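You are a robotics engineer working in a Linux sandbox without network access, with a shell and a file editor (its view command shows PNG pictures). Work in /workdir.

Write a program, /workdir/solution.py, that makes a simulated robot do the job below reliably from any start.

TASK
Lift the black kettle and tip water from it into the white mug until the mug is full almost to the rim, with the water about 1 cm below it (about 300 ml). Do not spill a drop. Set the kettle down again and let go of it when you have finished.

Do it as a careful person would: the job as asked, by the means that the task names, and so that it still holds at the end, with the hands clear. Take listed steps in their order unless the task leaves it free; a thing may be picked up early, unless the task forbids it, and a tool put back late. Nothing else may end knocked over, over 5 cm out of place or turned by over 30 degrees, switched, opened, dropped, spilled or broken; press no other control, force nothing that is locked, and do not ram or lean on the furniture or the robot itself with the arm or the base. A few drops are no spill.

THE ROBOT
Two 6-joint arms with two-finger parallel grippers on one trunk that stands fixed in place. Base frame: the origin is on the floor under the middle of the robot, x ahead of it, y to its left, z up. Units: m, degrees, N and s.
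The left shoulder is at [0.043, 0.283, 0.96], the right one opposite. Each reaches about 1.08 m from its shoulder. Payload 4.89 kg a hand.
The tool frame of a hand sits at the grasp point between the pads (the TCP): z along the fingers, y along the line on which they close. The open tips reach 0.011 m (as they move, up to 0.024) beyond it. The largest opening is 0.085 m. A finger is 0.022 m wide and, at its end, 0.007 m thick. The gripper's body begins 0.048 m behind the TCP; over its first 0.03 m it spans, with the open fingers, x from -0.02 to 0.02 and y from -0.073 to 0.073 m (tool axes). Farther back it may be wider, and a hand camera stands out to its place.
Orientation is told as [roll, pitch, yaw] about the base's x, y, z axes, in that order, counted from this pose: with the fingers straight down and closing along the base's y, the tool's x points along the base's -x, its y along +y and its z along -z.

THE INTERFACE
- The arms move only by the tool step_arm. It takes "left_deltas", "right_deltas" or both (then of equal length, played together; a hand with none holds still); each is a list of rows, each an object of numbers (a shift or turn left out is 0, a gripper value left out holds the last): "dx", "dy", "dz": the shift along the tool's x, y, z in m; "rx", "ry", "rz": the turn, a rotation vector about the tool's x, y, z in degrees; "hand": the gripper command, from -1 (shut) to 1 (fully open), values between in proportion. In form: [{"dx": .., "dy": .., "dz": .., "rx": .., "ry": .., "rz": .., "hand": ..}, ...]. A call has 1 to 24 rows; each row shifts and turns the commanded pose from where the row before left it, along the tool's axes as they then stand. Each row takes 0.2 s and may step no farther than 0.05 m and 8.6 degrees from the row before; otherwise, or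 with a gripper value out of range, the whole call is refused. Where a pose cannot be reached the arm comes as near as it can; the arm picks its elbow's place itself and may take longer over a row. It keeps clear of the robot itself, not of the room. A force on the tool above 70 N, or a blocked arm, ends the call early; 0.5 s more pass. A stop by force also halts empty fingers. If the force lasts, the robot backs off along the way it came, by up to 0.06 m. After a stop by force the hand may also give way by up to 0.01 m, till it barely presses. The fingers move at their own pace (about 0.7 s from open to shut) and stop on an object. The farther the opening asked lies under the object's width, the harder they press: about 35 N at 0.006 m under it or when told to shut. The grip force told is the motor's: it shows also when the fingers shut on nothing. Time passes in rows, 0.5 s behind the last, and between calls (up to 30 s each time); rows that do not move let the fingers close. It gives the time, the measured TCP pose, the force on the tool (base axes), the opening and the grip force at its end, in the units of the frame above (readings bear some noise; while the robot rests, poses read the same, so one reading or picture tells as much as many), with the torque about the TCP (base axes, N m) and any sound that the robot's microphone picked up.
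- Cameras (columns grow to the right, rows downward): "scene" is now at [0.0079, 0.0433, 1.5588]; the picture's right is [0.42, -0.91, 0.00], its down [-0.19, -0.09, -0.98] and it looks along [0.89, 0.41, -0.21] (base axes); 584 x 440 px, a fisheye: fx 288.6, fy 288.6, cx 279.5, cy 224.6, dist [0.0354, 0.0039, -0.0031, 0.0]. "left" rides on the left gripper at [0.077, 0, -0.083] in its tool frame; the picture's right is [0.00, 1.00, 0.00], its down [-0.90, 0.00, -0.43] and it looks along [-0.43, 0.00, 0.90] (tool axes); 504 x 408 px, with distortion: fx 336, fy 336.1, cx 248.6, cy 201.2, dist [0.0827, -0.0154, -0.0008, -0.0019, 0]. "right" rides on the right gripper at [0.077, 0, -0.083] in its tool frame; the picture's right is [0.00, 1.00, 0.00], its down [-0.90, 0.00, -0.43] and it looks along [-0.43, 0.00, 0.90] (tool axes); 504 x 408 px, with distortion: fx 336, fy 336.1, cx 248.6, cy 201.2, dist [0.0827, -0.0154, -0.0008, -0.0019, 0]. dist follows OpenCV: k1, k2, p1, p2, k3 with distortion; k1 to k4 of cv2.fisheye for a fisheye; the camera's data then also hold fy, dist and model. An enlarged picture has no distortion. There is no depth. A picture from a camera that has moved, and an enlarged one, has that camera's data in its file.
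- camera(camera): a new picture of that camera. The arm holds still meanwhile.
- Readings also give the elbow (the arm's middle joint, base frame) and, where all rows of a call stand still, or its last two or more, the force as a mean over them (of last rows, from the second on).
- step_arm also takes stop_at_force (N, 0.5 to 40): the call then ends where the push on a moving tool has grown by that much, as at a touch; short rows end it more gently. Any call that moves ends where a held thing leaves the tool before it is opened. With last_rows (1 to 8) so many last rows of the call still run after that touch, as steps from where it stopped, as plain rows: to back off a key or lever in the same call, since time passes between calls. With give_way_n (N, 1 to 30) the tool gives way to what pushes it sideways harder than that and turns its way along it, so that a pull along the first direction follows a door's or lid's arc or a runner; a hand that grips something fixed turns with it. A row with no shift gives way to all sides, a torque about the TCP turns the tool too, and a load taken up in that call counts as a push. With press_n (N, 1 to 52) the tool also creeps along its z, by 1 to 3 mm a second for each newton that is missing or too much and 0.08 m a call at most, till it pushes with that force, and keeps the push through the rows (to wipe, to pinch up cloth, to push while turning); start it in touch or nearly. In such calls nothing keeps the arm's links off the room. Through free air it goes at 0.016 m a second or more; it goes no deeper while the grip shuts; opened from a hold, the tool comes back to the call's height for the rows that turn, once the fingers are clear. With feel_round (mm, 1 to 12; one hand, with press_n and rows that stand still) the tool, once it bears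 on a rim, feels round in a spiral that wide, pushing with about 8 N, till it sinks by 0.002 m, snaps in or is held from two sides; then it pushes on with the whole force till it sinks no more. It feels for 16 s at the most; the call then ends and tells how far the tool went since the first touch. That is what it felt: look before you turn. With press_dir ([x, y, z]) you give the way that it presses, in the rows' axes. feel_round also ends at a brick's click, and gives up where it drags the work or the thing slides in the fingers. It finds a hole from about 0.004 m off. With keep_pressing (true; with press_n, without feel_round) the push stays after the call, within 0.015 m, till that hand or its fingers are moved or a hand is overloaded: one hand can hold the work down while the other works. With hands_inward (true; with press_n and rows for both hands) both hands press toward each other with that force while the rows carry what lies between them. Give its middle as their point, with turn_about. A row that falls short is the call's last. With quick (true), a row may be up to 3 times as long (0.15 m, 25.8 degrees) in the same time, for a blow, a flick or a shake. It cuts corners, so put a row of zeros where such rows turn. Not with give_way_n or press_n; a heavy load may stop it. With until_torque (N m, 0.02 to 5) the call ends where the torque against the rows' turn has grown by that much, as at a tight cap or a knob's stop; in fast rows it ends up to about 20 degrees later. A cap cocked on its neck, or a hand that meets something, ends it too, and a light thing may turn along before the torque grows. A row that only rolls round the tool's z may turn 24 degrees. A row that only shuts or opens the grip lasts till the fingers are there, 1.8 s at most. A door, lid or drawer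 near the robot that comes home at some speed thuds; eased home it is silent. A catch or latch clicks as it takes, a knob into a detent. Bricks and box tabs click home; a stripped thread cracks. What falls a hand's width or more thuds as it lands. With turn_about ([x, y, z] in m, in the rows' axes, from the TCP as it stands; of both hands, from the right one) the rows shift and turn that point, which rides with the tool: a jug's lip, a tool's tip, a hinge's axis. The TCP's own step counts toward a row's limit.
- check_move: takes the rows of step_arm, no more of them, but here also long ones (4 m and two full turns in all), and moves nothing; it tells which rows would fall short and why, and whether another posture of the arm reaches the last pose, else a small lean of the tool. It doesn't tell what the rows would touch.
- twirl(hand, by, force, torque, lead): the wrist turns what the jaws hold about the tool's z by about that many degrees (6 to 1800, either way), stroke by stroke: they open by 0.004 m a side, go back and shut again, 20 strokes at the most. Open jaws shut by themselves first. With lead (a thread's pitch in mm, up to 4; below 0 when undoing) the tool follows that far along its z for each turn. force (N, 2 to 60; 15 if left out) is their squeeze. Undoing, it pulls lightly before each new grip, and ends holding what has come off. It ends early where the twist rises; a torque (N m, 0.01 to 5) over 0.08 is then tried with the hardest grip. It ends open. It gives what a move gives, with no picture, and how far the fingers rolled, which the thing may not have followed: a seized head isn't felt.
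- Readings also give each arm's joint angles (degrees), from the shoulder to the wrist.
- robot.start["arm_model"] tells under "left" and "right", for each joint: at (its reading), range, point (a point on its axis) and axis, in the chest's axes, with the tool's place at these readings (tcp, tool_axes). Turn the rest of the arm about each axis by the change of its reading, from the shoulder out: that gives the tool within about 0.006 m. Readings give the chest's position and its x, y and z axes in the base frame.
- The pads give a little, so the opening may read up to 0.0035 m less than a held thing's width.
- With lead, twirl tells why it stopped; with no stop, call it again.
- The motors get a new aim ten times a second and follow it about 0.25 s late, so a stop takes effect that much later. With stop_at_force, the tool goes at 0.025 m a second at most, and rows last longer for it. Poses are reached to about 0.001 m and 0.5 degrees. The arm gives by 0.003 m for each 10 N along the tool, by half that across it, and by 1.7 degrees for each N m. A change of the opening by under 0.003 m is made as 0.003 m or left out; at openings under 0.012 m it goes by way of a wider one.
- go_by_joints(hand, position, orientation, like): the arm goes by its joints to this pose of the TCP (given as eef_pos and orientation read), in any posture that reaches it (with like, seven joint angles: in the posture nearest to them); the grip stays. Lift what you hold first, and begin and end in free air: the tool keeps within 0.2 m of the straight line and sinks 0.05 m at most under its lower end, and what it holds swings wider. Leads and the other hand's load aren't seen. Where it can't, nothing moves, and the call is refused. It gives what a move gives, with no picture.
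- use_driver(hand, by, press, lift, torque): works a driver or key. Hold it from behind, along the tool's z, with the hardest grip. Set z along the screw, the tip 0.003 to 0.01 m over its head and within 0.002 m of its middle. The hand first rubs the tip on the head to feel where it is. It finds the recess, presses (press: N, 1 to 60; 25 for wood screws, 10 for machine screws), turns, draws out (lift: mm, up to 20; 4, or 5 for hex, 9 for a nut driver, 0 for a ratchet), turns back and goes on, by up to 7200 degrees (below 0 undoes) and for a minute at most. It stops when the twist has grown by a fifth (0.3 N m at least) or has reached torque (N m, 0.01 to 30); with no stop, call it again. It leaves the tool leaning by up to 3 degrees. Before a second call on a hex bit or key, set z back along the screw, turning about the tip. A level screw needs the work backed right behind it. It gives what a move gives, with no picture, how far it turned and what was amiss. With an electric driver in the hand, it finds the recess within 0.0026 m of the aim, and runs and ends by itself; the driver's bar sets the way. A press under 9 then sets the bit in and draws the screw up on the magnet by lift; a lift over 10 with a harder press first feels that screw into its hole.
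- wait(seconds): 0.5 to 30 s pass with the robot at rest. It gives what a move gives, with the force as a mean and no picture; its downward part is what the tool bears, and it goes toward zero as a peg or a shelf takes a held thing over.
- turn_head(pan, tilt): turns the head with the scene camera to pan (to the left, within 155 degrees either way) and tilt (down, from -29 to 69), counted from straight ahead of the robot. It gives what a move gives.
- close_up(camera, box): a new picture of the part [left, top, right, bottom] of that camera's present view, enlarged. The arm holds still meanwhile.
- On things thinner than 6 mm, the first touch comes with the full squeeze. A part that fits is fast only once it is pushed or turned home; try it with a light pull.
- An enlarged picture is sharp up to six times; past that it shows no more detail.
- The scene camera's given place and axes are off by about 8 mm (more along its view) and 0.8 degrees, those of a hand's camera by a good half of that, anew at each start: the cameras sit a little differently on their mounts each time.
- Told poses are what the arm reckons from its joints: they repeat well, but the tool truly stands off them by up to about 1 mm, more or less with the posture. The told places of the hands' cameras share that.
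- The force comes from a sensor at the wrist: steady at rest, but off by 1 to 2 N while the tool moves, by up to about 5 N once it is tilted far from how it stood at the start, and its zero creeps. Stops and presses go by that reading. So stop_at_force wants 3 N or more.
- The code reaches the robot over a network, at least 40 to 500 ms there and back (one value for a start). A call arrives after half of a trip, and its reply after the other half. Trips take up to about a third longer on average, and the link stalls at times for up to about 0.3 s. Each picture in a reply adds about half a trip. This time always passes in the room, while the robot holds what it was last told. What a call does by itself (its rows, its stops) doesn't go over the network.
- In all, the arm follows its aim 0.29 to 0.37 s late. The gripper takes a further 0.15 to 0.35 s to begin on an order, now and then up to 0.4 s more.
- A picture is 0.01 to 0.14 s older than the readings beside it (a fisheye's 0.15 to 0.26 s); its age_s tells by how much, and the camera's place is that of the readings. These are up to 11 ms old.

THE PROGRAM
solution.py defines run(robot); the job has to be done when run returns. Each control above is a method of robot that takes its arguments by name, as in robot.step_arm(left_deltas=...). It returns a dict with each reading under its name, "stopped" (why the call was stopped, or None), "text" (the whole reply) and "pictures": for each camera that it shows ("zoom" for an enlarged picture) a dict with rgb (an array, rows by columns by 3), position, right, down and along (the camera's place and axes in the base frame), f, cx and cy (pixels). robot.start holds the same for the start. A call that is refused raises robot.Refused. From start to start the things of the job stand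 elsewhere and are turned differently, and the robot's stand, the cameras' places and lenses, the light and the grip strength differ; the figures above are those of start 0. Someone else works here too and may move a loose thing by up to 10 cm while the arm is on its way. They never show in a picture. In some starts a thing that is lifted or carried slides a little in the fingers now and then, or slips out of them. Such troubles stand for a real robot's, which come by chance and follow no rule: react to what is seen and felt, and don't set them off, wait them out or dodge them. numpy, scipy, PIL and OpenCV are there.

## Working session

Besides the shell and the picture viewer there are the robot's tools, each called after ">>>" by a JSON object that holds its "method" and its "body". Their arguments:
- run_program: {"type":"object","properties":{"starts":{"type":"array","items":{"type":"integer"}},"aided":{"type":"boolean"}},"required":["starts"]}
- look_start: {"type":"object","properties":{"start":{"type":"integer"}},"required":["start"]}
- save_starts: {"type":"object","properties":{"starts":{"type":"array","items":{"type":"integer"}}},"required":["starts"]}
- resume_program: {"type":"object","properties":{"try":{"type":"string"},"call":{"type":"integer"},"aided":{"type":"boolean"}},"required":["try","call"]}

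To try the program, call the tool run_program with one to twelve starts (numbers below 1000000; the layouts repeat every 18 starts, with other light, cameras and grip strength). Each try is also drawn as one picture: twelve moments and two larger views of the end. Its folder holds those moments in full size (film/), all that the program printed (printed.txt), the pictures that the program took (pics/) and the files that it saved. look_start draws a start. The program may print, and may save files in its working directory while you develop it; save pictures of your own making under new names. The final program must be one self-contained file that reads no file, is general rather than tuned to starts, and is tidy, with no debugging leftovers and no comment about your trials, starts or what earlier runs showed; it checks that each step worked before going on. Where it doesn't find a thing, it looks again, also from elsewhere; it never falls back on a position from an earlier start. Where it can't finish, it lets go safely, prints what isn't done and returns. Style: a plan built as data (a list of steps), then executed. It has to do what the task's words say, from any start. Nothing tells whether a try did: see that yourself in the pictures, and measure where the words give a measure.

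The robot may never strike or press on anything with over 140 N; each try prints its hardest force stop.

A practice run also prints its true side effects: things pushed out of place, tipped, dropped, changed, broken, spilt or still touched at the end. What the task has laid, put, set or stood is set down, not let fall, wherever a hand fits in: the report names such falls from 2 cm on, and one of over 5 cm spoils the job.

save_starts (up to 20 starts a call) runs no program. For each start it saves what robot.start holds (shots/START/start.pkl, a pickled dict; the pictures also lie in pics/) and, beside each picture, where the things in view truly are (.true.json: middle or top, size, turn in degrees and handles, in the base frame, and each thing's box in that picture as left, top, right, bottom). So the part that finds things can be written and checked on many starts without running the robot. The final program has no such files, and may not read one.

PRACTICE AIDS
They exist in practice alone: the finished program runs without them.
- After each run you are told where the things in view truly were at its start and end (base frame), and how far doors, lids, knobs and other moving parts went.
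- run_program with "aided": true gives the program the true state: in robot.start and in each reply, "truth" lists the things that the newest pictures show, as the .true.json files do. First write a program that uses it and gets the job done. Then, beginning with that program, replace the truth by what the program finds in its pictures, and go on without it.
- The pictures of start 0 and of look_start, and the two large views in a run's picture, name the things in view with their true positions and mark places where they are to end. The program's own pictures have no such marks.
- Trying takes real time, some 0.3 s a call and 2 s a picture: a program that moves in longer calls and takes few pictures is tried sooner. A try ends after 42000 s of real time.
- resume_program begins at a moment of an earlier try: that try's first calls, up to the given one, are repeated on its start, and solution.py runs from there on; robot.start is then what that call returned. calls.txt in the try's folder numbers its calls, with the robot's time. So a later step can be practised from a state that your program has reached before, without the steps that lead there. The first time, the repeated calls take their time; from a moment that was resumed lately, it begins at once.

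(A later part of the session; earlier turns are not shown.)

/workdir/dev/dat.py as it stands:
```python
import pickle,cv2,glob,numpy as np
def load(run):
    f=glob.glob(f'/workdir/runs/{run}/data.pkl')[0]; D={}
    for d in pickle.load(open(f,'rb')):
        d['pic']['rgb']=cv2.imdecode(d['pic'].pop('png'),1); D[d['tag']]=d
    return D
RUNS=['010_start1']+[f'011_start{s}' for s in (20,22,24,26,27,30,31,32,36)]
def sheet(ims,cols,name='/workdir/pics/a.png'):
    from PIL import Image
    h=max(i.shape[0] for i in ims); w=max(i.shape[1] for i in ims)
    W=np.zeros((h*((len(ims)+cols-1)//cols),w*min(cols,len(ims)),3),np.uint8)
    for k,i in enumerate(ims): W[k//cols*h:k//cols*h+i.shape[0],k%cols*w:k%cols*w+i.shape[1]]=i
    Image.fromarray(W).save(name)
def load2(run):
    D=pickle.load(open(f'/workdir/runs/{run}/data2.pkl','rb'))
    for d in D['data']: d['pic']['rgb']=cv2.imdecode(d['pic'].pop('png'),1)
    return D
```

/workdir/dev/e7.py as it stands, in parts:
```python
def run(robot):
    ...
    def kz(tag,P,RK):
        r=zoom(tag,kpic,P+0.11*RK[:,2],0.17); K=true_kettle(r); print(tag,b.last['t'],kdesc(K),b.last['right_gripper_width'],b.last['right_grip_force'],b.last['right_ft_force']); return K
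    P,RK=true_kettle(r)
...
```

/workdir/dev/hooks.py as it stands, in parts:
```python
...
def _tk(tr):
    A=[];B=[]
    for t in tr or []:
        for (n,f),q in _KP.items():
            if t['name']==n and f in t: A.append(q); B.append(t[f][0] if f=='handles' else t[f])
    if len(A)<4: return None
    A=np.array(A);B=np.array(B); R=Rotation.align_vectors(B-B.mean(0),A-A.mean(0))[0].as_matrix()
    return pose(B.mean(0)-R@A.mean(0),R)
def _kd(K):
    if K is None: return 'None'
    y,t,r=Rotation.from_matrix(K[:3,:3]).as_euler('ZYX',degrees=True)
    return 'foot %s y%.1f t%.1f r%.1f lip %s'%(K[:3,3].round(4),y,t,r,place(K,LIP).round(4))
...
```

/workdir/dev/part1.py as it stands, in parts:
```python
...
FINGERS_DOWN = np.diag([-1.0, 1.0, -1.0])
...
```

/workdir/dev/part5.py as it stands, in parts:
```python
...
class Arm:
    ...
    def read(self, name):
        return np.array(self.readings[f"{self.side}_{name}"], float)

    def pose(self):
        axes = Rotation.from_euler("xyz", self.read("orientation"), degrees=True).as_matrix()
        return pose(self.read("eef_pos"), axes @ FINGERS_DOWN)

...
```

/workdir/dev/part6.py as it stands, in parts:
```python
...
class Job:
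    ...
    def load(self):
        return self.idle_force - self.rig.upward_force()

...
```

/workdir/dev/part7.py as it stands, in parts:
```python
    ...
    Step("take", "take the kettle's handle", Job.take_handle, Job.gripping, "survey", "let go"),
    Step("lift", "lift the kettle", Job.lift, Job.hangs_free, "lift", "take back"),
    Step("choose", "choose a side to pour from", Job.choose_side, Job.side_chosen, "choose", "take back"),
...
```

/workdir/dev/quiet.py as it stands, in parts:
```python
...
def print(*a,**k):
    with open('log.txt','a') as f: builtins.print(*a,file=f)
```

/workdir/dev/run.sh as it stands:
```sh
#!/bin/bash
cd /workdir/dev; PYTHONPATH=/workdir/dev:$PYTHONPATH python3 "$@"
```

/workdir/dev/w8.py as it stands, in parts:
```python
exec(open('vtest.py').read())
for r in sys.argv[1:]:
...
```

```bash
cd /workdir/dev; cat part1.py part2.py part3.py
```

```text
# ---------------------------------------------------------------- geometry

UP = np.array([0.0, 0.0, 1.0])
FINGERS_DOWN = np.diag([-1.0, 1.0, -1.0])


def unit(v):
    return np.asarray(v, float) / np.linalg.norm(v)


def turn(vector_deg):
    """Rotation matrix of a rotation vector given in degrees."""
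    return cv2.Rodrigues(np.radians(np.asarray(vector_deg, float)))[0]


def turn_vector(rotation):
    return np.degrees(Rotation.from_matrix(rotation).as_rotvec())


def yaw_pitch(yaw, pitch):
    """Axes whose x points to the compass angle yaw and dips by pitch."""
    return turn([0, 0, yaw]) @ turn([0, pitch, 0])


def heading(yaw, pitch=0.0):
    return yaw_pitch(yaw, pitch)[:, 0]


def pose(position=(0, 0, 0), axes=np.eye(3)):
    matrix = np.eye(4)
    matrix[:3, :3], matrix[:3, 3] = axes, position
    return matrix


def place(frame, points):
    return np.asarray(points, float) @ frame[:3, :3].T + frame[:3, 3]


def shifted(frame, shift):
    return pose(shift) @ frame


def nudged(frame, change, pivot=(0, 0, 0)):
    """The frame shifted by change[:3] and turned by change[3:] about pivot, in its own axes."""
    axes = turn(change[3:6])
    return frame @ pose(change[:3] + pivot - axes @ pivot, axes)


def distance(a, b):
    return float(np.linalg.norm(a[:3, 3] - b[:3, 3]))


def angle(a, b):
    return float(np.linalg.norm(turn_vector(a[:3, :3].T @ b[:3, :3])))


def yaw_of(frame):
    return float(np.degrees(np.arctan2(-frame[0, 1], frame[1, 1])))


def tilt_of(frame):
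    return float(np.degrees(np.arccos(np.clip(frame[2, 2], -1, 1))))


def line(start, goal, step, turn_step):
    """Evenly spaced poses from just after start up to goal."""
    shift, spin = goal[:3, 3] - start[:3, 3], turn_vector(goal[:3, :3] @ start[:3, :3].T)
    count = max(1, int(np.ceil(max(np.linalg.norm(shift) / step, np.linalg.norm(spin) / turn_step))))
    return [pose(start[:3, 3] + shift * s, turn(spin * s) @ start[:3, :3]) for s in np.arange(1, count + 1) / count]


def gap(balls, others):
    """The least distance between two sets of balls, given as rows of centre and radius."""
    between = np.linalg.norm(balls[:, None, :3] - others[None, :, :3], axis=2)
    return float((between - balls[:, None, 3] - others[None, :, 3]).min())


def lathe(profile, x=0.0, count=64):
    """Points on a surface of revolution about z, from (radius, height) pairs."""
    a = np.linspace(0, 2 * np.pi, count, endpoint=False)
    return np.vstack([np.column_stack([x + r * np.cos(a), r * np.sin(a), np.full(count, z)])
                      for r, z in profile])


def tube(path, radius):
    """Convex pieces of a round tube along a path of (x, z) points."""
    path = np.array([(x, 0, z) for x, z in path])
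    a = np.linspace(0, 2 * np.pi, 24, endpoint=False)[:, None]
    rings = [centre + radius * (np.cos(a) * np.cross([0, 1, 0], unit(along)) + np.sin(a) * [0, 1, 0])
             for centre, along in zip(path, np.gradient(path, axis=0))]
    return [np.vstack(pair) for pair in zip(rings, rings[1:])]


def box(low, high, yaw=0.0):
    return np.array(list(itertools.product(*zip(low, high))), float) @ yaw_pitch(yaw, 0).T


def mirrored(points, yaw=0.0):
    return np.vstack([points, np.multiply(points, [1, -1, 1])]) @ yaw_pitch(yaw, 0).T


# ---------------------------------------------------------------- the things

# parts: convex point sets whose outline is measured; cover: parts that only hide outline;
# facing: for a mark on a surface, the direction from which it can be seen.
Shape = namedtuple("Shape", "look parts cover facing", defaults=((), None))

# The kettle's frame: origin in the middle of its foot, x towards the spout, z up.
LIP = np.array([0.078, 0.0, 0.196])
KETTLE_MIDDLE = np.array([0.0, 0.0, 0.11])
HANDLE_GRIP = np.array([-0.121, 0.0, 0.157])
BODY = lathe([(0.074, 0), (0.0785, 0.006), (0.0776, 0.025), (0.060, 0.193)])
LID = np.minimum(lathe([(0.0585, 0.198), (0.056, 0.203), (0.04, 0.2064), (0.015, 0.2083)]), [0.042, 1, 1])
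KNOB = lathe([(0.009, 0.218), (0.0116, 0.221), (0.0116, 0.224), (0.008, 0.227)], x=0.0124, count=24)
SPOUT = mirrored([(0.076, 0.004, 0.192), (0.052, 0.030, 0.192), (0.064, 0, 0.166)])
SWITCH = box([0.0975, -0.0116, 0.021], [0.125, 0.0116, 0.0254], yaw=120)
HANDLE = tube([(-0.060, 0.179), (-0.080, 0.180), (-0.100, 0.1805), (-0.112, 0.175), (-0.121, 0.162),
               (-0.122, 0.148), (-0.1243, 0.110), (-0.1263, 0.076), (-0.124, 0.060), (-0.113, 0.048),
               (-0.098, 0.0427), (-0.075, 0.036)], 0.011)
FITTINGS = [np.vstack([lathe([(0.064, 0.191), (0.064, 0.197)]), box([0.08, 0, 0.191], [0.081, 0, 0.198])]),
            box([-0.068, -0.018, 0.193], [-0.056, 0.018, 0.206]),
            box([0.07, -0.006, 0.018], [0.10, 0.006, 0.026], yaw=120),
            box([0.006, -0.006, 0.205], [0.018, 0.006, 0.22])]
GAUGE = Shape("white",
              [mirrored([(0.076, 0.0048, 0.048), (0.0665, 0.0048, 0.138), (0.066, 0.002, 0.1426)], yaw=74.6)],
              [box([0.07, -0.01, 0.04], [0.08, 0.01, 0.052], yaw=74.6)], heading(74.6))
KETTLE_PARTS = [BODY, LID, KNOB, SPOUT, SWITCH, *HANDLE]
KETTLE = [Shape("black", KETTLE_PARTS, FITTINGS), GAUGE]
KETTLE_SKIN = np.vstack([lathe([(0.080 - 0.1 * z, z) for z in np.linspace(0, 0.196, 21)], count=36),
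                         SPOUT, SWITCH, LIP])

SEAT_HEIGHT = 0.016
PLATE = lathe([(0.0875, 0), (0.090, 0.003), (0.090, 0.021), (0.0895, 0.0238)])
BASE = [Shape("black", [PLATE])]
KETTLE_ON_BASE = [Shape("black", [*KETTLE_PARTS, PLATE - SEAT_HEIGHT * UP], FITTINGS), GAUGE]

MUG_RADIUS, MUG_BORE, MUG_HEIGHT, MUG_DEPTH, MUG_HANDLE_REACH = 0.039, 0.0345, 0.095, 0.090, 0.078
CUP = lathe([(0.034, 0), (0.038, 0.005), (MUG_RADIUS, 0.03), (MUG_RADIUS, MUG_HEIGHT)])
MUG = [Shape("white", [CUP])]

# What stands on the bench: its shapes, a round body to search for, the height of its frame above
# the bench, the height and radius of a ball around it, and how unsure its yaw is.
Kind = namedtuple("Kind", "thing body foot middle radius yaw_spread")
A_MUG = Kind(MUG, CUP, 0.0, 0.05, 0.08, 0.0)
A_KETTLE = Kind(KETTLE_ON_BASE, np.vstack([BODY, LID]) + SEAT_HEIGHT * UP, SEAT_HEIGHT, 0.10, 0.17, 10.0)
A_BASE = Kind(BASE, PLATE, 0.0, 0.01, 0.11, 0.0)

# The hands, in their tool frames, as far as they can hide something from a camera.
HAND_CAMERA = pose([0.077, 0, -0.083], turn([0, -25.5, 0]) @ turn([0, 0, 90]))
OPEN_FINGERS = [box([-0.012, s * 0.042, -0.05], [0.012, s * 0.060, 0.0115]) for s in (1, -1)] + \
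               [box([-0.015, s * 0.045, -0.07], [0.015, s * 0.075, -0.015]) for s in (1, -1)]
HOLDING_HAND = [box([-0.014, -0.03, -0.03], [0.014, 0.03, 0.024]),
                box([-0.022, -0.06, -0.10], [0.022, 0.06, -0.025]),
                box([0.03, -0.03, -0.125], [0.11, 0.03, -0.07]),
                lathe([(0.048, -0.29), (0.048, -0.08)], count=12)]


# ---------------------------------------------------------------- vision

class Picture:
    """An enlarged (undistorted) picture with the pose of its camera."""

    def __init__(self, data, mount=np.zeros(6)):
        self.rgb = np.asarray(data["rgb"], np.float32)
        axes = np.column_stack([data["right"], data["down"], data["along"]])
        self.told = pose(data["position"], Rotation.from_matrix(axes).as_matrix())
        self.camera = nudged(self.told, mount)
        self.f, self.centre = float(data["f"]), np.array([data["cx"], data["cy"]], float)
        self.size = np.array(self.rgb.shape[1::-1])
        self.hidden = np.zeros(self.rgb.shape[:2], np.uint8)
        self.age, self.layers = float(data.get("age_s", 0.0)), {}

    def seen(self, frame):
        return np.linalg.inv(self.camera) @ frame

    def project(self, seen_points):
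        return self.centre + self.f * seen_points[..., :2] / np.maximum(seen_points[..., 2:], 0.02)

    def pixels(self, points):
        return self.project(place(self.seen(np.eye(4)), points))

    def paint(self, mask, parts, seen):
        for part in parts:
            corners = np.clip(self.project(place(seen, part)), -1e4, 1e4).round().astype(np.int32)
            cv2.fillConvexPoly(mask, cv2.convexHull(corners), 1)
        return mask

    def without(self, *things):
        """The same picture, of no use for measuring where these (parts, frame) pairs stand."""
        other = copy.copy(self)
        other.hidden = self.hidden.copy()
        for parts, frame in things:
            self.paint(other.hidden, parts, self.seen(frame))
        return other

    def marked(self, mask, pixels):
        at = np.clip(np.round(pixels), 0, self.size - 1).astype(int)
        return mask[at[..., 1], at[..., 0]] > 0

    def usable(self, pixels):
        return np.all((pixels > 3) & (pixels < self.size - 4), axis=-1) & ~self.marked(self.hidden, pixels)

    def layer(self, look, blur):
        """A grey picture in which white, black or coloured (unlike the bench) things are bright."""
        key = (look, round(blur, 1))
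        if key not in self.layers:
            rgb = self.rgb / max(self.rgb.mean(), 20.0)
            if look == "coloured":
                tint = rgb - rgb.mean(axis=2, keepdims=True)
                usual = unit(np.median(tint, axis=(0, 1)))
                grey = np.linalg.norm(tint - (tint @ usual).clip(0)[..., None] * usual, axis=2)
            else:
                grey = rgb.min(axis=2) if look == "white" else -rgb.max(axis=2)
            self.layers[key] = cv2.GaussianBlur(grey.astype(np.float32), (0, 0), key[1])
        return self.layers[key]


def sample(image, pixels):
    flat = pixels.reshape(-1, pixels.shape[-2], 2).astype(np.float32)
    values = cv2.remap(image, flat, None, cv2.INTER_LINEAR, borderMode=cv2.BORDER_REPLICATE)
    return values.reshape(pixels.shape[:-1] + image.shape[2:])


def outline(picture, shape, seen):
    """Visible points of the shape's silhouette (own frame) and their outward normals in the picture."""
    spacing = 0.004 * picture.f / seen[2, 3]
    points, normals = [], []
    for part in shape.parts:
        flat = picture.project(place(seen, part)).astype(np.float32)
        hull = cv2.convexHull(flat, returnPoints=False).ravel()
        loop = np.append(hull, hull[0])
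        sides = np.diff(flat[loop], axis=0)
        run = np.append(0, np.cumsum(np.linalg.norm(sides, axis=1)))
        stops = np.arange(0.5 * spacing, run[-1], spacing)
        side = sides[np.searchsorted(run, stops) - 1]
        points.append(np.column_stack([np.interp(stops, run, c) for c in part[loop].T]))
        normals.append(side[:, ::-1] * [1, -1] / np.linalg.norm(side, axis=1, keepdims=True))
    points, normals = np.vstack(points), np.vstack(normals)
    flat = picture.project(place(seen, points))
    itself = picture.paint(np.zeros_like(picture.hidden), [*shape.parts, *shape.cover], seen)
    keep = picture.usable(flat) & ~picture.marked(itself, flat + 2.5 * normals)
    if shape.facing is not None:
        keep &= seen[:3, :3] @ shape.facing @ unit(place(seen, shape.parts[0][0])) < -0.45
    return points[keep], normals[keep]


def find_edges(picture, shape, seen, reach):
    """Looks within reach (m) across the silhouette: points, normals (m a pixel), edges, their weights."""
    points, normals = outline(picture, shape, seen)
    if not len(points):
        return points, normals, normals, np.zeros(0)
    scale = picture.f / seen[2, 3]
    flat = picture.project(place(seen, points))
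    steps = np.arange(-np.ceil(reach * scale) - 3, np.ceil(reach * scale) + 4)
    lines = flat[:, None] + steps[:, None] * normals[:, None]
    along = normals[:, None, ::-1] * [-1, 1]
    grey = picture.layer(shape.look, 1.0)
    profile = np.mean([sample(grey, lines + k * along) for k in (-3, -1.5, 0, 1.5, 3)], axis=0)
    drop, steps = profile[:, :-4] - profile[:, 4:], steps[2:-2]
    before, peak, after = drop[:, :-2], drop[:, 1:-1], drop[:, 2:]
    peaks = peak.clip(0) * (peak >= np.maximum(before, after))
    best = (peaks ** 0.5 * np.exp(-0.5 * (steps[1:-1] / steps[-1]) ** 2)).argmax(axis=1)
    before, peak, after = (a[np.arange(len(points)), best] for a in (before, peaks, after))
    between = np.clip(0.5 * (after - before) / np.maximum(2 * peak - before - after, 1e-6), -1, 1)
    edges = flat + (steps[best + 1] + between)[:, None] * normals
    return points, normals / scale, edges, np.clip((peak - 0.05) / 0.15, 0, 1)


def fit(sightings, start, spread, reaches=(0.010, 0.006, 0.004, 0.003, 0.002)):
    """Adjusts parameters until the things' silhouettes lie on the pictures' edges.

    sightings(parameters) lists (picture, thing, pose of the thing as the camera sees it); spread is
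    the expected size of each parameter. Returns the parameters and, for each sighting, the share
    of its silhouette that lies on an edge.
    """
    x, spread = np.array(start, float) / spread, np.asarray(spread, float)
    for reach in reaches:
        found = [[np.concatenate(a) for a in zip(*(find_edges(picture, s, seen, reach) for s in thing))]
                 for picture, thing, seen in sightings(x * spread)]
        strength = np.concatenate([f[3] for f in found])

        def misses(values):
            return [np.sum((picture.project(place(seen, points)) - edges) * normals, axis=1)
                    for (picture, _, seen), (points, normals, edges, _) in zip(sightings(values * spread), found)]

        miss = np.concatenate(misses(x))
        slope = np.column_stack([(np.concatenate(misses(x + d)) - miss) / 0.01 for d in 0.01 * np.eye(len(x))])
        step = np.zeros(len(x))
        for width in reach * np.array([0.6, 0.45, 0.35, 0.3]):
            weight = strength / (1 + ((miss + slope @ step) / width) ** 2) ** 2 / EDGE_NOISE ** 2
            step = -np.linalg.solve(slope.T @ (slope * weight[:, None]) + np.eye(len(x)),
                                    slope.T @ (weight * miss) + x)
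        x = x + step
    return x * spread, [float(np.sum(f[3] * (np.abs(m) < 0.0012)) / max(len(m), 40))
                        for f, m in zip(found, misses(x))]


def contrast(picture, look, seen_points, normals, width):
    """How clearly a silhouette of that look stands out, for each of many placings of its points."""
    flat = picture.project(seen_points)
    across = width * picture.f / np.median(seen_points[..., 2])
    grey = picture.layer(look, across / 2)
    drop = sample(grey, flat - across * normals) - sample(grey, flat + across * normals)
    return np.mean(np.clip(drop, -0.2, 0.4) * picture.usable(flat), axis=1)


def track(pictures, thing, guess, spread, pivot=np.zeros(3)):
    """The pose of a thing that stands within about twice the spread of the guess, and its support."""
    spread = np.maximum(spread, 1e-6)

    def sightings(change):
        return [(p, thing, p.seen(nudged(guess, change, pivot))) for p in pictures]

    changes = np.random.default_rng(0).normal(size=(2500, 6)) * spread
    changes[0] = 0
    turns = Rotation.from_rotvec(np.radians(changes[:, 3:])).as_matrix()
    scores = np.zeros(len(changes))
    for picture, _, seen in sightings(changes[0]):
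        points, normals = (a[::2] for a in outline(picture, thing[0], seen))
        if len(points):
            moved = (points - pivot) @ turns.transpose(0, 2, 1) + pivot + changes[:, None, :3]
            scores += contrast(picture, thing[0].look, place(seen, moved), normals, 0.004)
    fits = [fit(sightings, changes[i], spread) for i in [0, *np.argsort(-scores)[:3]]]
    change, support = max(fits, key=lambda f: np.mean(f[1]))
    return nudged(guess, change, pivot), float(np.mean(support))


def search_bench(picture, look, body, least):
    """Places on the bench where an upright round body of that look stands out, the clearest first."""
    eye, along = picture.camera[:3, 3], picture.camera[:3, :3] @ [*((picture.size / 2 - picture.centre) / picture.f), 1]
    middle = eye + along * (BENCH + 0.05 - eye[2]) / along[2] - 0.05 * UP
    whole = copy.copy(picture)
    whole.hidden = np.zeros_like(picture.hidden)
    points, normals = (a[::2] for a in outline(whole, Shape(look, [body]), picture.seen(pose(middle))))
    if not len(points):
        return []
    grid = np.stack(np.meshgrid(np.arange(0.45, 1.2, 0.007), np.arange(-0.7, 0.6, 0.007), [BENCH]), -1).reshape(-1, 3)
    swing = np.arctan2(*(grid - eye).T[1::-1]) - np.arctan2(*(middle - eye)[1::-1])
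    turns = Rotation.from_rotvec(swing[:, None] * UP).as_matrix()
    moved = points @ turns.transpose(0, 2, 1) + grid[:, None]
    score = contrast(picture, look, place(picture.seen(np.eye(4)), moved), normals, 0.006)
    places = []
    while score.max() > least and len(places) < 8:
        places.append(pose(grid[score.argmax()]))
        score[np.linalg.norm(grid - places[-1][:3, 3], axis=1) < 2 * body[:, 0].max()] = -1
    return places


def standing(kind, position, yaw=0.0):
    return pose([position[0], position[1], BENCH + kind.foot], yaw_pitch(yaw, 0))


def recognise(picture, kind, yaws=(0.0,)):
    """The pose of the thing of that kind in a wide picture, or None."""
    spread = [0.012, 0.012, 0.008, 0.5, 0.5, kind.yaw_spread]
    for spot in search_bench(picture, kind.thing[0].look, kind.body, 0.12)[:4]:
        found, support = max((track([picture], kind.thing, standing(kind, spot[:3, 3], yaw), spread)
                              for yaw in yaws), key=lambda result: result[1])
        if support > FOUND:
            return standing(kind, found[:3, 3], yaw_of(found))
    return None
```

```bash
cd /workdir/dev; cat part4.py hooks.py
```

```text
# ---------------------------------------------------------------- the water

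DEPTHS = np.arange(0.001, 0.080, 0.0005)
DEEPEST_SEEN = 0.072    # deeper water may be out of the camera's sight


def wall_steps(picture, mug):
    """For each of DEPTHS, how much the mug's far inner wall turns blue-green there, going down."""
    eye = place(np.linalg.inv(mug), picture.camera[:3, 3])
    around = np.arctan2(-eye[1], -eye[0]) + np.radians(np.arange(-70, 71))
    depths = np.concatenate([DEPTHS[:3] - 0.0015, DEPTHS, DEPTHS[-3:] + 0.0015])[:, None]
    wall = np.stack(np.broadcast_arrays(MUG_BORE * np.cos(around), MUG_BORE * np.sin(around),
                                        MUG_HEIGHT - depths), axis=-1)
    at_rim = wall + (eye - wall) * (depths / (eye[2] - wall[..., 2]))[..., None]
    flat = picture.pixels(place(mug, wall))
    in_sight = (np.linalg.norm(at_rim[..., :2], axis=-1) < MUG_BORE - 0.0015) | (depths < 0.01)
    visible = picture.usable(flat) & in_sight
    colour = np.log(sample(cv2.GaussianBlur(picture.rgb, (0, 0), 1.0), flat) + 8)
    tint = cv2.blur(colour[..., 1:].mean(axis=-1) - colour[..., 0], (9, 4))
    rise, seen = (tint[6:] - tint[:-6]).clip(-0.05, 0.05), visible[6:] & visible[:-6]
    steps = (rise * seen).sum(axis=1) / np.maximum(seen.sum(axis=1), 50)
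    return cv2.GaussianBlur(steps, (1, 0), 0, sigmaY=1.5).ravel()


def waterline(picture, mug, dry_steps):
    """How far under the rim the water stands, or None where none is seen."""
    steps = wall_steps(picture, mug) - dry_steps.clip(0)
    return float(DEPTHS[steps.argmax()]) if steps.max() > 0.014 else None


def ramp(start, end, step):
    return np.linspace(start, end, 1 + max(1, int(np.ceil(abs(end - start) / step))))


def tipping_back(tilts):
    """These tilts, and then back far enough to stop the stream."""
    return np.r_[tilts, tilts[-1] - 2.0 * np.arange(1, 9)]


class Flow:
    """Predicts the water's depth under the rim from the kettle's tilt over time.

    The sill is the tilt at which the water left in the kettle just reaches the spout. Water runs
    the faster the further the kettle is tipped past it, and the sill rises as the mug fills. Its
    first value, the onset, is guessed from the kettle's weight and then fitted to what is seen.
    """

    USUAL_WEIGHT, USUAL_ONSET, DEGREES_PER_NEWTON = 14.1, 70.7, 3.3    # with half a litre in the kettle
    RISE_PER_DEGREE = 0.00662
    RATE, POWER = 0.202, 1.5
    TICK = 0.05
    TILT_PER_ROW = 0.6

    def __init__(self, weight):
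        surplus = weight - self.USUAL_WEIGHT
        surplus *= surplus ** 2 / (surplus ** 2 + 1)    # a fraction of a newton is mostly sensor noise
        self.guess = self.onset = float(np.clip(self.USUAL_ONSET - self.DEGREES_PER_NEWTON * surplus, 45, 78))
        self.ready_tilt = min(55.0, self.guess - 13)
        self.times, self.tilts, self.sightings = [], [], []

    def record(self, start, tilts):
        """Notes a call that began at that time and tilt and had one row for each further tilt."""
        self.times.extend(start + ARM_LAG + ROW_TIME * np.arange(len(tilts)))
        self.tilts.extend(tilts)

    def run_off(self, sill, tilts):
        sills = []
        for tilt in tilts:
            sill = sill + self.TICK * self.RATE * np.maximum(tilt - sill, 0) ** self.POWER
            sills.append(sill)
        return np.array(sills)

    def sills(self, onset, until):
        ticks = np.arange(self.times[0], max(until, self.times[0]) + self.TICK, self.TICK)
        return ticks, self.run_off(onset, np.interp(ticks, self.times, self.tilts))

    def sill(self, time):
        return float(self.sills(self.onset, time)[1][-1]) if self.times else self.onset

    def depth(self, sill, onset):
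        return MUG_DEPTH - self.RISE_PER_DEGREE * (sill - onset)

    def water_seen(self):
        return any(depth is not None for _, depth in self.sightings)

    def see(self, time, depth):
        """Refits the onset to a waterline, or to the fact that none is in sight yet."""
        if depth is None and self.water_seen():
            return
        self.sightings.append((time, depth))
        onsets = self.guess + np.arange(-15, 15, 0.04)
        ticks, sills = self.sills(onsets, time)
        cost = ((onsets - self.guess) / 10) ** 2
        for age, (when, seen) in enumerate(reversed(self.sightings)):
            expected = self.depth(sills[np.abs(ticks - when).argmin()], onsets)
            miss = np.minimum(expected - DEEPEST_SEEN, 0) if seen is None else expected - seen
            cost += 0.3 ** age * (miss / 0.001) ** 2
        self.onset = float(onsets[cost.argmin()])

    def final_depth(self, sill, tilts):
        """The depth after a call through these tilts that begins at that sill."""
        times = ARM_LAG + ROW_TIME * np.arange(len(tilts))
        sills = self.run_off(sill, np.interp(np.arange(0, times[-1], self.TICK), times, tilts))
        return self.depth(sills[-1], self.onset)

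    def next_tilts(self, time, tilt, pause):
        """The tilts of a call that begins at that time and tilt, and whether it ends the pour.

        The pour ends, by tipping back at the right moment, once no time is left for another look,
        which holds the kettle still for the pause.
        """
        sill = self.sill(time)
        full_sill = self.onset + (MUG_DEPTH - WANTED_DEPTH) / self.RISE_PER_DEGREE
        course = np.minimum(tilt + self.TILT_PER_ROW * np.arange(17), max(tilt, min(full_sill + 2.0, MOST_TILT)))
        depths = np.array([self.final_depth(sill, tipping_back(course[:rows + 1])) for rows in range(len(course))])
        rows = 5 + np.clip((sill - tilt) / self.TILT_PER_ROW, 0, 10)
        if depths[-1] < WANTED_DEPTH:
            needed = np.abs(depths - WANTED_DEPTH).argmin()
            rows = min(rows, needed - (CALL_TAIL + pause) / ROW_TIME - 2)
            if rows < 1:
                return tipping_back(course[:needed + 1]), True
        return course[:int(rows) + 1], False




# ======== DEV HOOKS
import pickle, time, traceback
np.set_printoptions(precision=4, suppress=True, linewidth=200)
_log = open("log.txt", "w", buffering=1)
def log(*a): print(*a, file=_log)
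_KP={('kettle','centre'):[-0.031,0,0.098],('kettle','handles'):[-0.125,0,0.113],('kettle lid','pivot'):[-0.062,0,0.199],('kettle lid','handles'):[0.013,0,0.222],('kettle lid','centre'):[-0.003,0,0.199],('kettle switch','pivot'):[-0.036,0.063,0.022],('kettle switch','centre'):[-0.055,0.097,0.022]}
def _tk(tr):
    A=[];B=[]
    for t in tr or []:
        for (n,f),q in _KP.items():
            if t['name']==n and f in t: A.append(q); B.append(t[f][0] if f=='handles' else t[f])
    if len(A)<4: return None
    A=np.array(A);B=np.array(B); R=Rotation.align_vectors(B-B.mean(0),A-A.mean(0))[0].as_matrix()
    return pose(B.mean(0)-R@A.mean(0),R)
def _kd(K):
    if K is None: return 'None'
    y,t,r=Rotation.from_matrix(K[:3,:3]).as_euler('ZYX',degrees=True)
    return 'foot %s y%.1f t%.1f r%.1f lip %s'%(K[:3,3].round(4),y,t,r,place(K,LIP).round(4))
_data=[]; _state={'job':None,'truth':None,'step':''}
def _close_up(self,camera,slopes,_f=Rig.close_up):
    orig=self.robot
    class R:
        start=orig.start
        def close_up(s,**k):
            r=orig.close_up(**k); _state['truth']=r.get('truth'); return r
    self.robot=R()
    try: d=_f(self,camera,slopes)
    finally: self.robot=orig
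    j=_state['job']
    _data.append(dict(step=_state['step'],pic=d,truth=_state['truth'],read={k:v for k,v in self.readings.items() if k not in('pictures','text','truth','arm_model')},mount=self.mount.copy(),mug=j.mug,held=j.held,base=j.base))
    return d
Rig.close_up=_close_up
def _wrap(cls,name,after):
    f=getattr(cls,name)
    def g(self,*a,**k):
        r=f(self,*a,**k); after(self,r,*a); return r
    setattr(cls,name,g)
_wrap(Job,'watch_kettle',lambda j,r,*a: log('   watch',_kd(j.in_hand()),'| true',_kd(_tk(_state['truth'])),'w',j.right.read('gripper_width'),j.right.read('grip_force'),'dip %.1f'%np.degrees(np.arcsin(-j.right.pose()[2,2])),j.right.joints()[[2,4]]))
_wrap(Job,'inspect',lambda j,r,*a: log('   inspect',a[0].middle,a[2],None if r is None else (r[0][:2,3],round(yaw_of(r[0]),1))))
_wrap(Job,'move_camera',lambda j,r,*a: r or log('   camera move refused',a[0][:3,3]))
_wrap(Job,'tip',lambda j,r,*a: log('   tip %.2f..%.2f'%(r,j.rig.readings['t']),np.round(a[0],1).tolist(),'F',j.right.read('ft_force'),j.right.read('grip_force')))
_wrap(Flow,'see',lambda f,r,*a: log('   see t %.2f'%a[0],a[1],'onset %.2f (guess %.2f)'%(f.onset,f.guess),'true',_kd(_tk(_state['truth']))))
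_wrap(Job,'load',lambda j,r,*a: log('   load %.2f'%r))
_wrap(Job,'lower_by_feel',lambda j,r,*a: log('   felt',r,'F',j.right.read('ft_force'),j.idle_force,'joints',j.right.joints()))
def _tm(): return [(t['name'],t['centre'][:2]) for t in _state['truth'] or [] if 'mug' in t['name']]
_wrap(Job,'locate_other_mugs',lambda j,r,*a: log('   others',[o[:2,3].round(3).tolist() for o in j.other_mugs],'true',_tm()))
_wrap(Job,'watch_mug',lambda j,r,*a: log('   watch mug',r[:3,3],_tm()))
def _follow(self,path,hand=None,_f=Arm.follow,**k):
    r=_f(self,path,hand,**k)
    for l in self.readings.get('text','').split('\n'):
        if ':' not in l[:40] and not l.startswith('right joints') and not l.startswith('left joints') or 'lean' in l or 'sound' in l: log('   TEXT',l[:150])
    if r: log('   follow',self.side,r[:110],'goal',path[-1][:3,3],'at',self.pose()[:3,3],self.joints())
    return r
Arm.follow=_follow
def _track(pictures,thing,*a,_f=track,**k):
    r=_f(pictures,thing,*a,**k); _state.setdefault('sup',[]).append(round(r[1],2)); return r
track=_track
def _logged(step):
    def act(j):
        _state['job']=j; _state['step']=step.name; _state['sup']=[]; log('STEP',step.name,j.rig.readings['t'])
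        if DRY and step.name=='pour':
            j.pour_picture(); j.depth=0.0; return
        try: step.act(j)
        except Trouble as e: log('   TROUBLE',e); raise
        finally: log('   support',_state['sup'][-14:])
        if step.name in('survey','measure'): log('   mug',None if j.mug is None else j.mug[:2,3],'kettle',_kd(j.kettle),'mount',j.rig.mount)
        if step.name=='lift': log('   guess %.2f'%j.flow.guess)
        if step.name=='choose': log('   yaw',j.pour_yaw,j.pour_azimuth,'mug',j.mug[:2,3])
        if step.name in('aim','pour'): log('   mug',j.mug[:3,3],'depth',j.depth)
        if step.name=='set down': log('   base',j.base[:2,3])
    return step._replace(act=act)
PLAN=[_logged(s) for s in PLAN]
_run=run
def run(robot):
    try: _run(robot)
    finally:
        j=_state['job']; log('END',j.rig.readings['t'])
        for d in _data:
            d['pic']=dict(d['pic']); d['pic']['png']=cv2.imencode('.png',d['pic'].pop('rgb'))[1]
        pickle.dump(dict(data=_data,flow=None if j.flow is None else j.flow.__dict__),open('data2.pkl','wb'))
```

View /workdir/runs/019_start120/film.png

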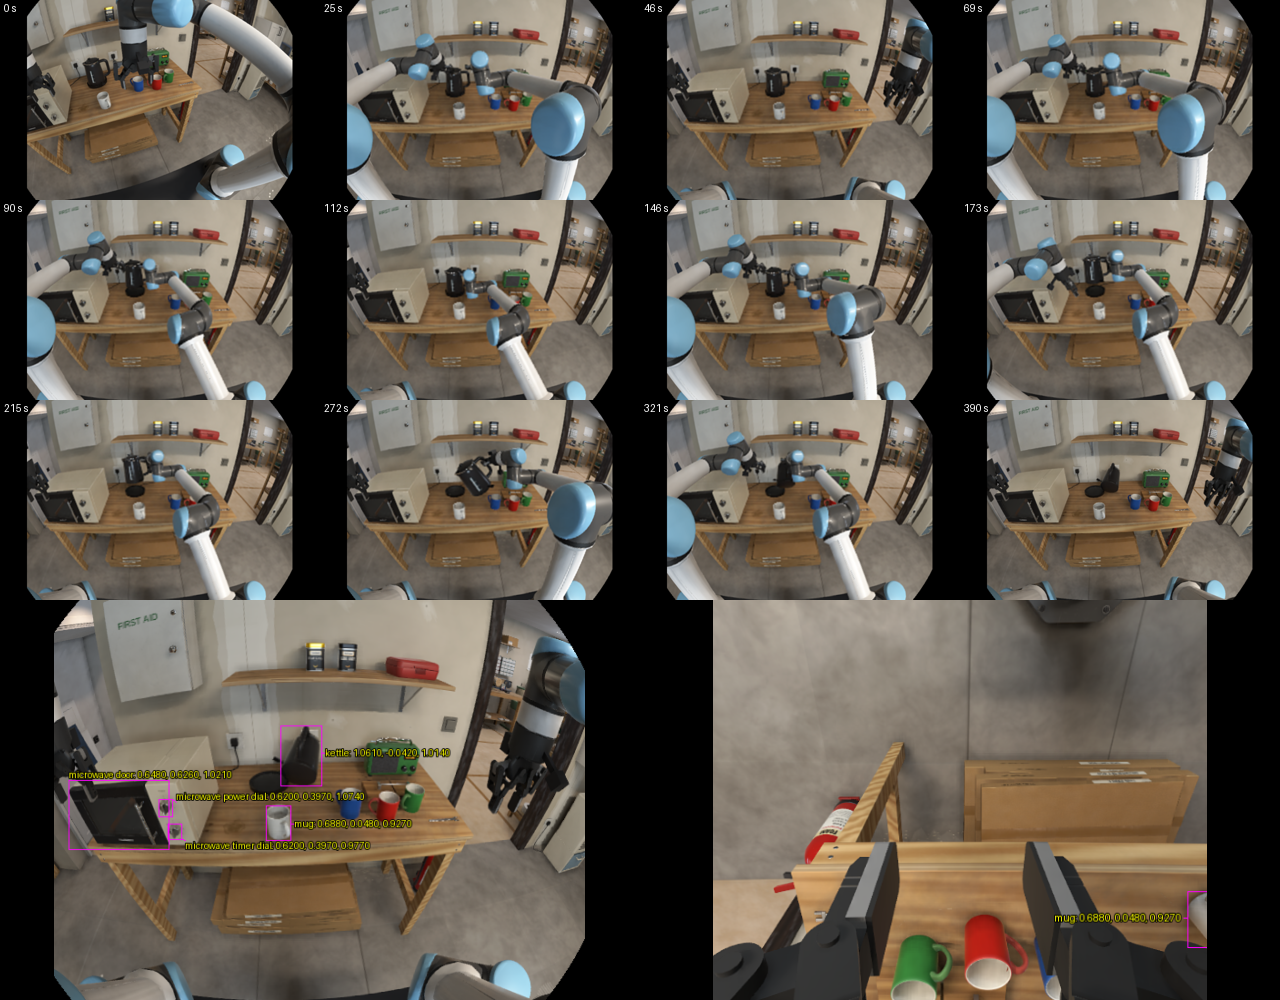

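```bash
cd /workdir/dev; cat vtest.py | head -40; cat > z1.py <<'E'
exec(open('vtest.py').read())
import pickle
D=pickle.load(open('../runs/019_start120/data2.pkl','rb'))['data']
src=open('hooks.py').read()
exec(src[src.index('_KP='):src.index('_data=[]')])
ims=[]
for i,d in enumerate(D):
    if d['step'] in('take back','set down','aim','choose') :
        K=_tk(d['truth'])
        r=d['read']
        T=pose(r['right_eef_pos'],Rotation.from_euler('xyz',r['right_orientation'],degrees=True).as_matrix()@FINGERS_DOWN)
        print(i,d['step'],r['t'],_kd(K),'| believed',_kd(T@d['held']),r['right_gripper_width'], np.round(r['right_orientation'],1))
        if d['step']=='take back' and len(ims)<4: ims.append(cv2.resize(cv2.imdecode(d['pic']['png'],1)[...,::-1],(480,400)))
cv2.imwrite('z1.png',np.hstack(ims))
E
./run.sh z1.py
```

```text
import pickle, time, sys
import lib
from dat import *
for f in range(7): exec(open(f'part{f}.py').read())
np.set_printoptions(precision=4,suppress=True,linewidth=160)
def tk(d):
    K=lib.true_kettle(d) if d.get('truth') else None; return None if K is None else pose(*K)
def tm(d): return pose(lib.true_mug(d)-0.095*UP)
def tool(d,h): return pose(d['read'][h+'_eef_pos'],lib.axes_of(d['read'][h+'_orientation']))
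def pic(d): return Picture(d['pic'],d['mount']).without((OPEN_FINGERS,tool(d,'left')),(HOLDING_HAND,tool(d,'right')))
def draw(p,thing,T,gamma=0.7,im=None,col=(0,255,0)):
    if im is None: im=(255*(p.rgb/255)**gamma).astype(np.uint8); im[p.hidden>0,2]=160
    for shape in thing:
        pts,n=outline(p,shape,p.seen(T))
        for u in p.pixels(place(T,pts)): cv2.circle(im,(int(round(u[0]*16)),int(round(u[1]*16))),14,col,-1,cv2.LINE_AA,4)
    return im
41 choose 170.4 foot [1.0001 0.1016 1.0134] y99.3 t2.4 r5.4 lip [1.0043 0.1897 1.2051] | believed foot [1.     0.1008 1.0117] y98.9 t2.1 r5.0 lip [1.0039 0.1875 1.204 ] 0.0331 [ 15.  -64.2  -3. ]
42 choose 172.5 foot [0.9999 0.1016 1.0133] y99.4 t2.4 r5.4 lip [1.0042 0.1896 1.205 ] | believed foot [1.     0.1011 1.0121] y98.9 t2.1 r5.0 lip [1.0039 0.1878 1.2044] 0.0331 [ 15.  -64.2  -3. ]
43 choose 172.5 foot [1.0001 0.1016 1.0134] y99.3 t2.4 r5.4 lip [1.0043 0.1897 1.2051] | believed foot [1.     0.1011 1.0121] y98.9 t2.1 r5.0 lip [1.0039 0.1878 1.2044] 0.0331 [ 15.  -64.2  -3. ]
46 choose 207.2 foot [1.0034 0.0986 1.0121] y93.8 t5.7 r7.3 lip [1.0218 0.1969 1.1978] | believed foot [0.9944 0.1072 1.0149] y98.3 t-0.1 r5.5 lip [1.0018 0.1869 1.21  ] 0.032 [ 19.4 -63.2  -7.5]
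47 choose 209.9 foot [1.0032 0.0987 1.0122] y93.8 t5.7 r7.4 lip [1.0217 0.1971 1.1978] | believed foot [1.0032 0.0978 1.0106] y93.5 t5.3 r7.1 lip [1.0214 0.1947 1.1971] 0.032 [ 19.3 -63.2  -7.5]
48 choose 211.9 foot [1.0034 0.0986 1.012 ] y93.8 t5.7 r7.3 lip [1.0218 0.1971 1.1977] | believed foot [1.0028 0.098  1.011 ] y93.6 t5.2 r7.2 lip [1.0212 0.1948 1.1976] 0.032 [ 19.4 -63.1  -7.5]
49 choose 211.9 foot [1.0034 0.0986 1.012 ] y93.8 t5.7 r7.3 lip [1.0218 0.1971 1.1977] | believed foot [1.0028 0.098  1.011 ] y93.6 t5.2 r7.2 lip [1.0212 0.1948 1.1976] 0.032 [ 19.4 -63.1  -7.5]
52 aim 232.4 foot [ 0.7715 -0.1365  0.9779] y110.6 t51.8 r1.3 lip [0.7047 0.0544 1.0379] | believed foot [ 0.7751 -0.1465  0.98  ] y110.0 t54.5 r0.2 lip [0.7054 0.0462 1.0303] 0.0228 [-69.9 -31.1  92.9]
53 aim 234.7 foot [ 0.7715 -0.1364  0.978 ] y110.5 t51.8 r1.3 lip [0.7047 0.0545 1.0379] | believed foot [ 0.771  -0.1378  0.9777] y109.8 t52.0 r0.6 lip [0.7042 0.0533 1.0369] 0.0228 [-69.9 -31.1  92.9]
54 aim 234.7 foot [ 0.7715 -0.1365  0.9779] y110.6 t51.8 r1.3 lip [0.7047 0.0544 1.0379] | believed foot [ 0.7693 -0.1371  0.9782] y109.9 t51.6 r0.8 lip [0.7029 0.0537 1.0387] 0.0228 [-69.9 -31.1  92.9]
56 choose 257.7 foot [1.0116 0.0915 1.0083] y84.1 t9.6 r10.3 lip [1.0578 0.1962 1.1855] | believed foot [0.9948 0.1064 1.0153] y98.0 t0.0 r5.7 lip [1.0032 0.1864 1.2104] 0.0315 [ 19.2 -63.1  -7.7]
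57 choose 260.1 foot [1.0108 0.0917 1.0085] y84.3 t9.5 r10.5 lip [1.0572 0.1963 1.1857] | believed foot [1.0113 0.091  1.0065] y83.8 t9.1 r10.1 lip [1.0572 0.1941 1.1848] 0.0315 [ 19.1 -63.1  -7.6]
58 choose 262.2 foot [1.0115 0.0915 1.0081] y84.1 t9.6 r10.4 lip [1.0579 0.1964 1.1852] | believed foot [1.0113 0.0911 1.0068] y83.8 t9.1 r10.1 lip [1.0572 0.1942 1.1851] 0.0315 [ 19.1 -63.1  -7.6]
59 choose 262.2 foot [1.0112 0.0913 1.0081] y84.1 t9.6 r10.5 lip [1.0579 0.1962 1.1851] | believed foot [1.0113 0.0911 1.0068] y83.8 t9.1 r10.1 lip [1.0572 0.1942 1.1851] 0.0315 [ 19.1 -63.1  -7.6]
62 aim 283.2 foot [ 0.7711 -0.1409  0.9801] y110.7 t52.8 r2.2 lip [0.7062 0.0518 1.0363] | believed foot [ 0.776  -0.1479  0.981 ] y110.2 t54.6 r0.3 lip [0.7063 0.0449 1.0308] 0.0228 [-61.5 -30.6 100.3]
63 aim 285.5 foot [ 0.7716 -0.1404  0.9799] y110.2 t52.7 r1.8 lip [0.7073 0.0523 1.0365] | believed foot [ 0.7714 -0.1426  0.9788] y109.5 t52.9 r1.5 lip [0.7082 0.0507 1.0347] 0.0228 [-61.8 -30.6 100.4]
64 aim 285.5 foot [ 0.7716 -0.1404  0.9799] y110.2 t52.7 r1.8 lip [0.7073 0.0523 1.0365] | believed foot [ 0.7692 -0.1421  0.9799] y109.9 t52.6 r1.6 lip [0.7053 0.0507 1.0368] 0.0228 [-61.8 -30.6 100.4]
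66 take back 307.3 foot [0.986  0.0063 0.9742] y16.0 t53.3 r9.2 lip [1.1886 0.0316 1.0273] | believed foot [0.9956 0.1072 1.017 ] y98.0 t-0.2 r5.3 lip [1.0028 0.1863 1.2125] 0.0232 [ 19.9 -63.4  -8.3]
67 take back 309.7 foot [0.9865 0.0068 0.9741] y16.2 t52.9 r9.4 lip [1.1888 0.0321 1.0283] | believed foot [0.9963 0.1079 1.0168] y98.0 t-0.2 r5.2 lip [1.0031 0.1869 1.2123] 0.0232 [ 20.  -63.5  -8.4]
68 take back 311.4 foot [0.9861 0.0064 0.9739] y15.8 t53.2 r9.1 lip [1.1886 0.0316 1.0275] | believed foot [0.9961 0.1077 1.0166] y98.0 t-0.2 r5.2 lip [1.0029 0.1867 1.2121] 0.0232 [ 20.  -63.5  -8.4]
69 take back 313.5 foot [0.9861 0.0064 0.9739] y15.8 t53.2 r9.1 lip [1.1886 0.0316 1.0275] | believed foot [0.9961 0.1077 1.0167] y98.0 t-0.2 r5.2 lip [1.0029 0.1867 1.2122] 0.0232 [ 20.  -63.5  -8.4]
70 take back 321.4 foot [0.9865 0.0067 0.9742] y16.2 t53.0 r9.4 lip [1.1888 0.032  1.0282] | believed foot [0.9966 0.1076 1.0166] y97.9 t-0.2 r5.2 lip [1.0035 0.1867 1.212 ] 0.0232 [ 19.9 -63.5  -8.4]
71 take back 323.6 foot [0.9863 0.0063 0.9737] y15.5 t53.2 r8.8 lip [1.1888 0.0314 1.0273] | believed foot [0.9962 0.1079 1.0164] y98.0 t-0.2 r5.2 lip [1.003  0.187  1.2118] 0.0232 [ 19.9 -63.5  -8.3]
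72 take back 325.4 foot [0.9862 0.0062 0.9734] y15.7 t53.1 r9.1 lip [1.1887 0.0311 1.0273] | believed foot [0.9958 0.1078 1.0164] y98.1 t-0.2 r5.2 lip [1.0025 0.1867 1.2119] 0.0232 [ 20.  -63.5  -8.3]
73 take back 327.6 foot [0.9863 0.0057 0.9736] y15.5 t53.1 r8.8 lip [1.1887 0.0309 1.0275] | believed foot [0.9961 0.1076 1.0163] y98.0 t-0.2 r5.2 lip [1.0029 0.1866 1.2118] 0.0232 [ 20.  -63.5  -8.4]
74 take back 335.4 foot [0.9863 0.0056 0.9737] y15.4 t53.3 r8.8 lip [1.1889 0.0305 1.027 ] | believed foot [0.9961 0.1076 1.0166] y98.0 t-0.2 r5.2 lip [1.0029 0.1866 1.2121] 0.0232 [ 20.  -63.5  -8.4]
75 take back 337.6 foot [0.9863 0.0065 0.9734] y15.8 t53.1 r9.2 lip [1.1888 0.0313 1.0272] | believed foot [0.9961 0.108  1.0166] y98.0 t-0.2 r5.2 lip [1.0029 0.187  1.2121] 0.0232 [ 20.  -63.5  -8.4]
76 take back 339.3 foot [0.9863 0.0062 0.9735] y15.6 t53.1 r9.0 lip [1.1887 0.0311 1.0275] | believed foot [0.9962 0.1079 1.0163] y98.0 t-0.2 r5.2 lip [1.003  0.1869 1.2118] 0.0232 [ 20.  -63.5  -8.4]
77 take back 341.4 foot [0.9861 0.0051 0.9739] y15.3 t53.2 r8.6 lip [1.1886 0.0301 1.0274] | believed foot [0.9962 0.1077 1.0162] y98.0 t-0.2 r5.2 lip [1.003  0.1867 1.2117] 0.0232 [ 20.  -63.5  -8.4]
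78 set down 344.3 foot [0.9863 0.0062 0.9735] y15.6 t53.1 r9.0 lip [1.1887 0.0311 1.0275] | believed foot [0.9962 0.1079 1.0166] y98.0 t-0.2 r5.2 lip [1.003  0.1869 1.2121] 0.0232 [ 20.  -63.5  -8.4]
79 set down 344.3 foot [0.9861 0.0059 0.9739] y15.4 t53.2 r8.7 lip [1.1886 0.0307 1.0274] | believed foot [0.9962 0.1079 1.0166] y98.0 t-0.2 r5.2 lip [1.003  0.1869 1.2121] 0.0232 [ 20.  -63.5  -8.4]
80 set down 353.5 foot [ 0.9898 -0.0118  0.9516] y8.7 t60.7 r3.1 lip [1.1978 0.0093 0.9795] | believed foot [1.012  0.1056 0.9557] y98.2 t-0.0 r6.5 lip [1.0228 0.1859 1.1504] 0.0223 [ 18.8 -62.3  -7.1]
81 set down 355.6 foot [ 0.9898 -0.012   0.9517] y8.4 t60.7 r2.8 lip [1.1978 0.0093 0.9795] | believed foot [1.0121 0.1057 0.9555] y98.1 t0.0 r6.5 lip [1.0231 0.1861 1.1502] 0.0223 [ 18.7 -62.3  -7.1]
82 set down 357.6 foot [ 0.99   -0.0116  0.9512] y8.9 t60.5 r3.3 lip [1.1979 0.0096 0.9795] | believed foot [1.0119 0.1056 0.9555] y98.2 t-0.0 r6.5 lip [1.0227 0.1859 1.1502] 0.0223 [ 18.8 -62.3  -7.1]
83 set down 359.7 foot [ 0.99   -0.0116  0.9512] y8.9 t60.5 r3.3 lip [1.1979 0.0096 0.9795] | believed foot [1.0121 0.1055 0.9555] y98.1 t-0.0 r6.5 lip [1.023  0.1858 1.1502] 0.0223 [ 18.8 -62.3  -7.2]
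84 set down 362.5 foot [ 0.9901 -0.0117  0.9513] y8.9 t60.5 r3.1 lip [1.198  0.01   0.9798] | believed foot [1.0121 0.1056 0.9552] y98.1 t0.1 r6.5 lip [1.023  0.1862 1.1498] 0.0223 [ 18.6 -62.3  -7. ]
85 set down 364.6 foot [ 0.9901 -0.0113  0.9513] y8.9 t60.5 r3.2 lip [1.198  0.01   0.9798] | believed foot [1.012  0.1056 0.9553] y98.1 t0.0 r6.5 lip [1.023 0.186 1.15 ] 0.0223 [ 18.7 -62.3  -7.1]
86 set down 366.3 foot [ 0.9904 -0.0115  0.9512] y9.2 t60.3 r3.5 lip [1.1982 0.0101 0.9802] | believed foot [1.0121 0.1056 0.9553] y98.1 t-0.0 r6.5 lip [1.023  0.1859 1.15  ] 0.0223 [ 18.8 -62.3  -7.2]
87 set down 368.4 foot [ 0.9903 -0.0116  0.9512] y9.0 t60.4 r3.4 lip [1.1982 0.0097 0.9802] | believed foot [1.0121 0.1055 0.9553] y98.1 t-0.0 r6.5 lip [1.023  0.1858 1.15  ] 0.0223 [ 18.8 -62.3  -7.2]
```

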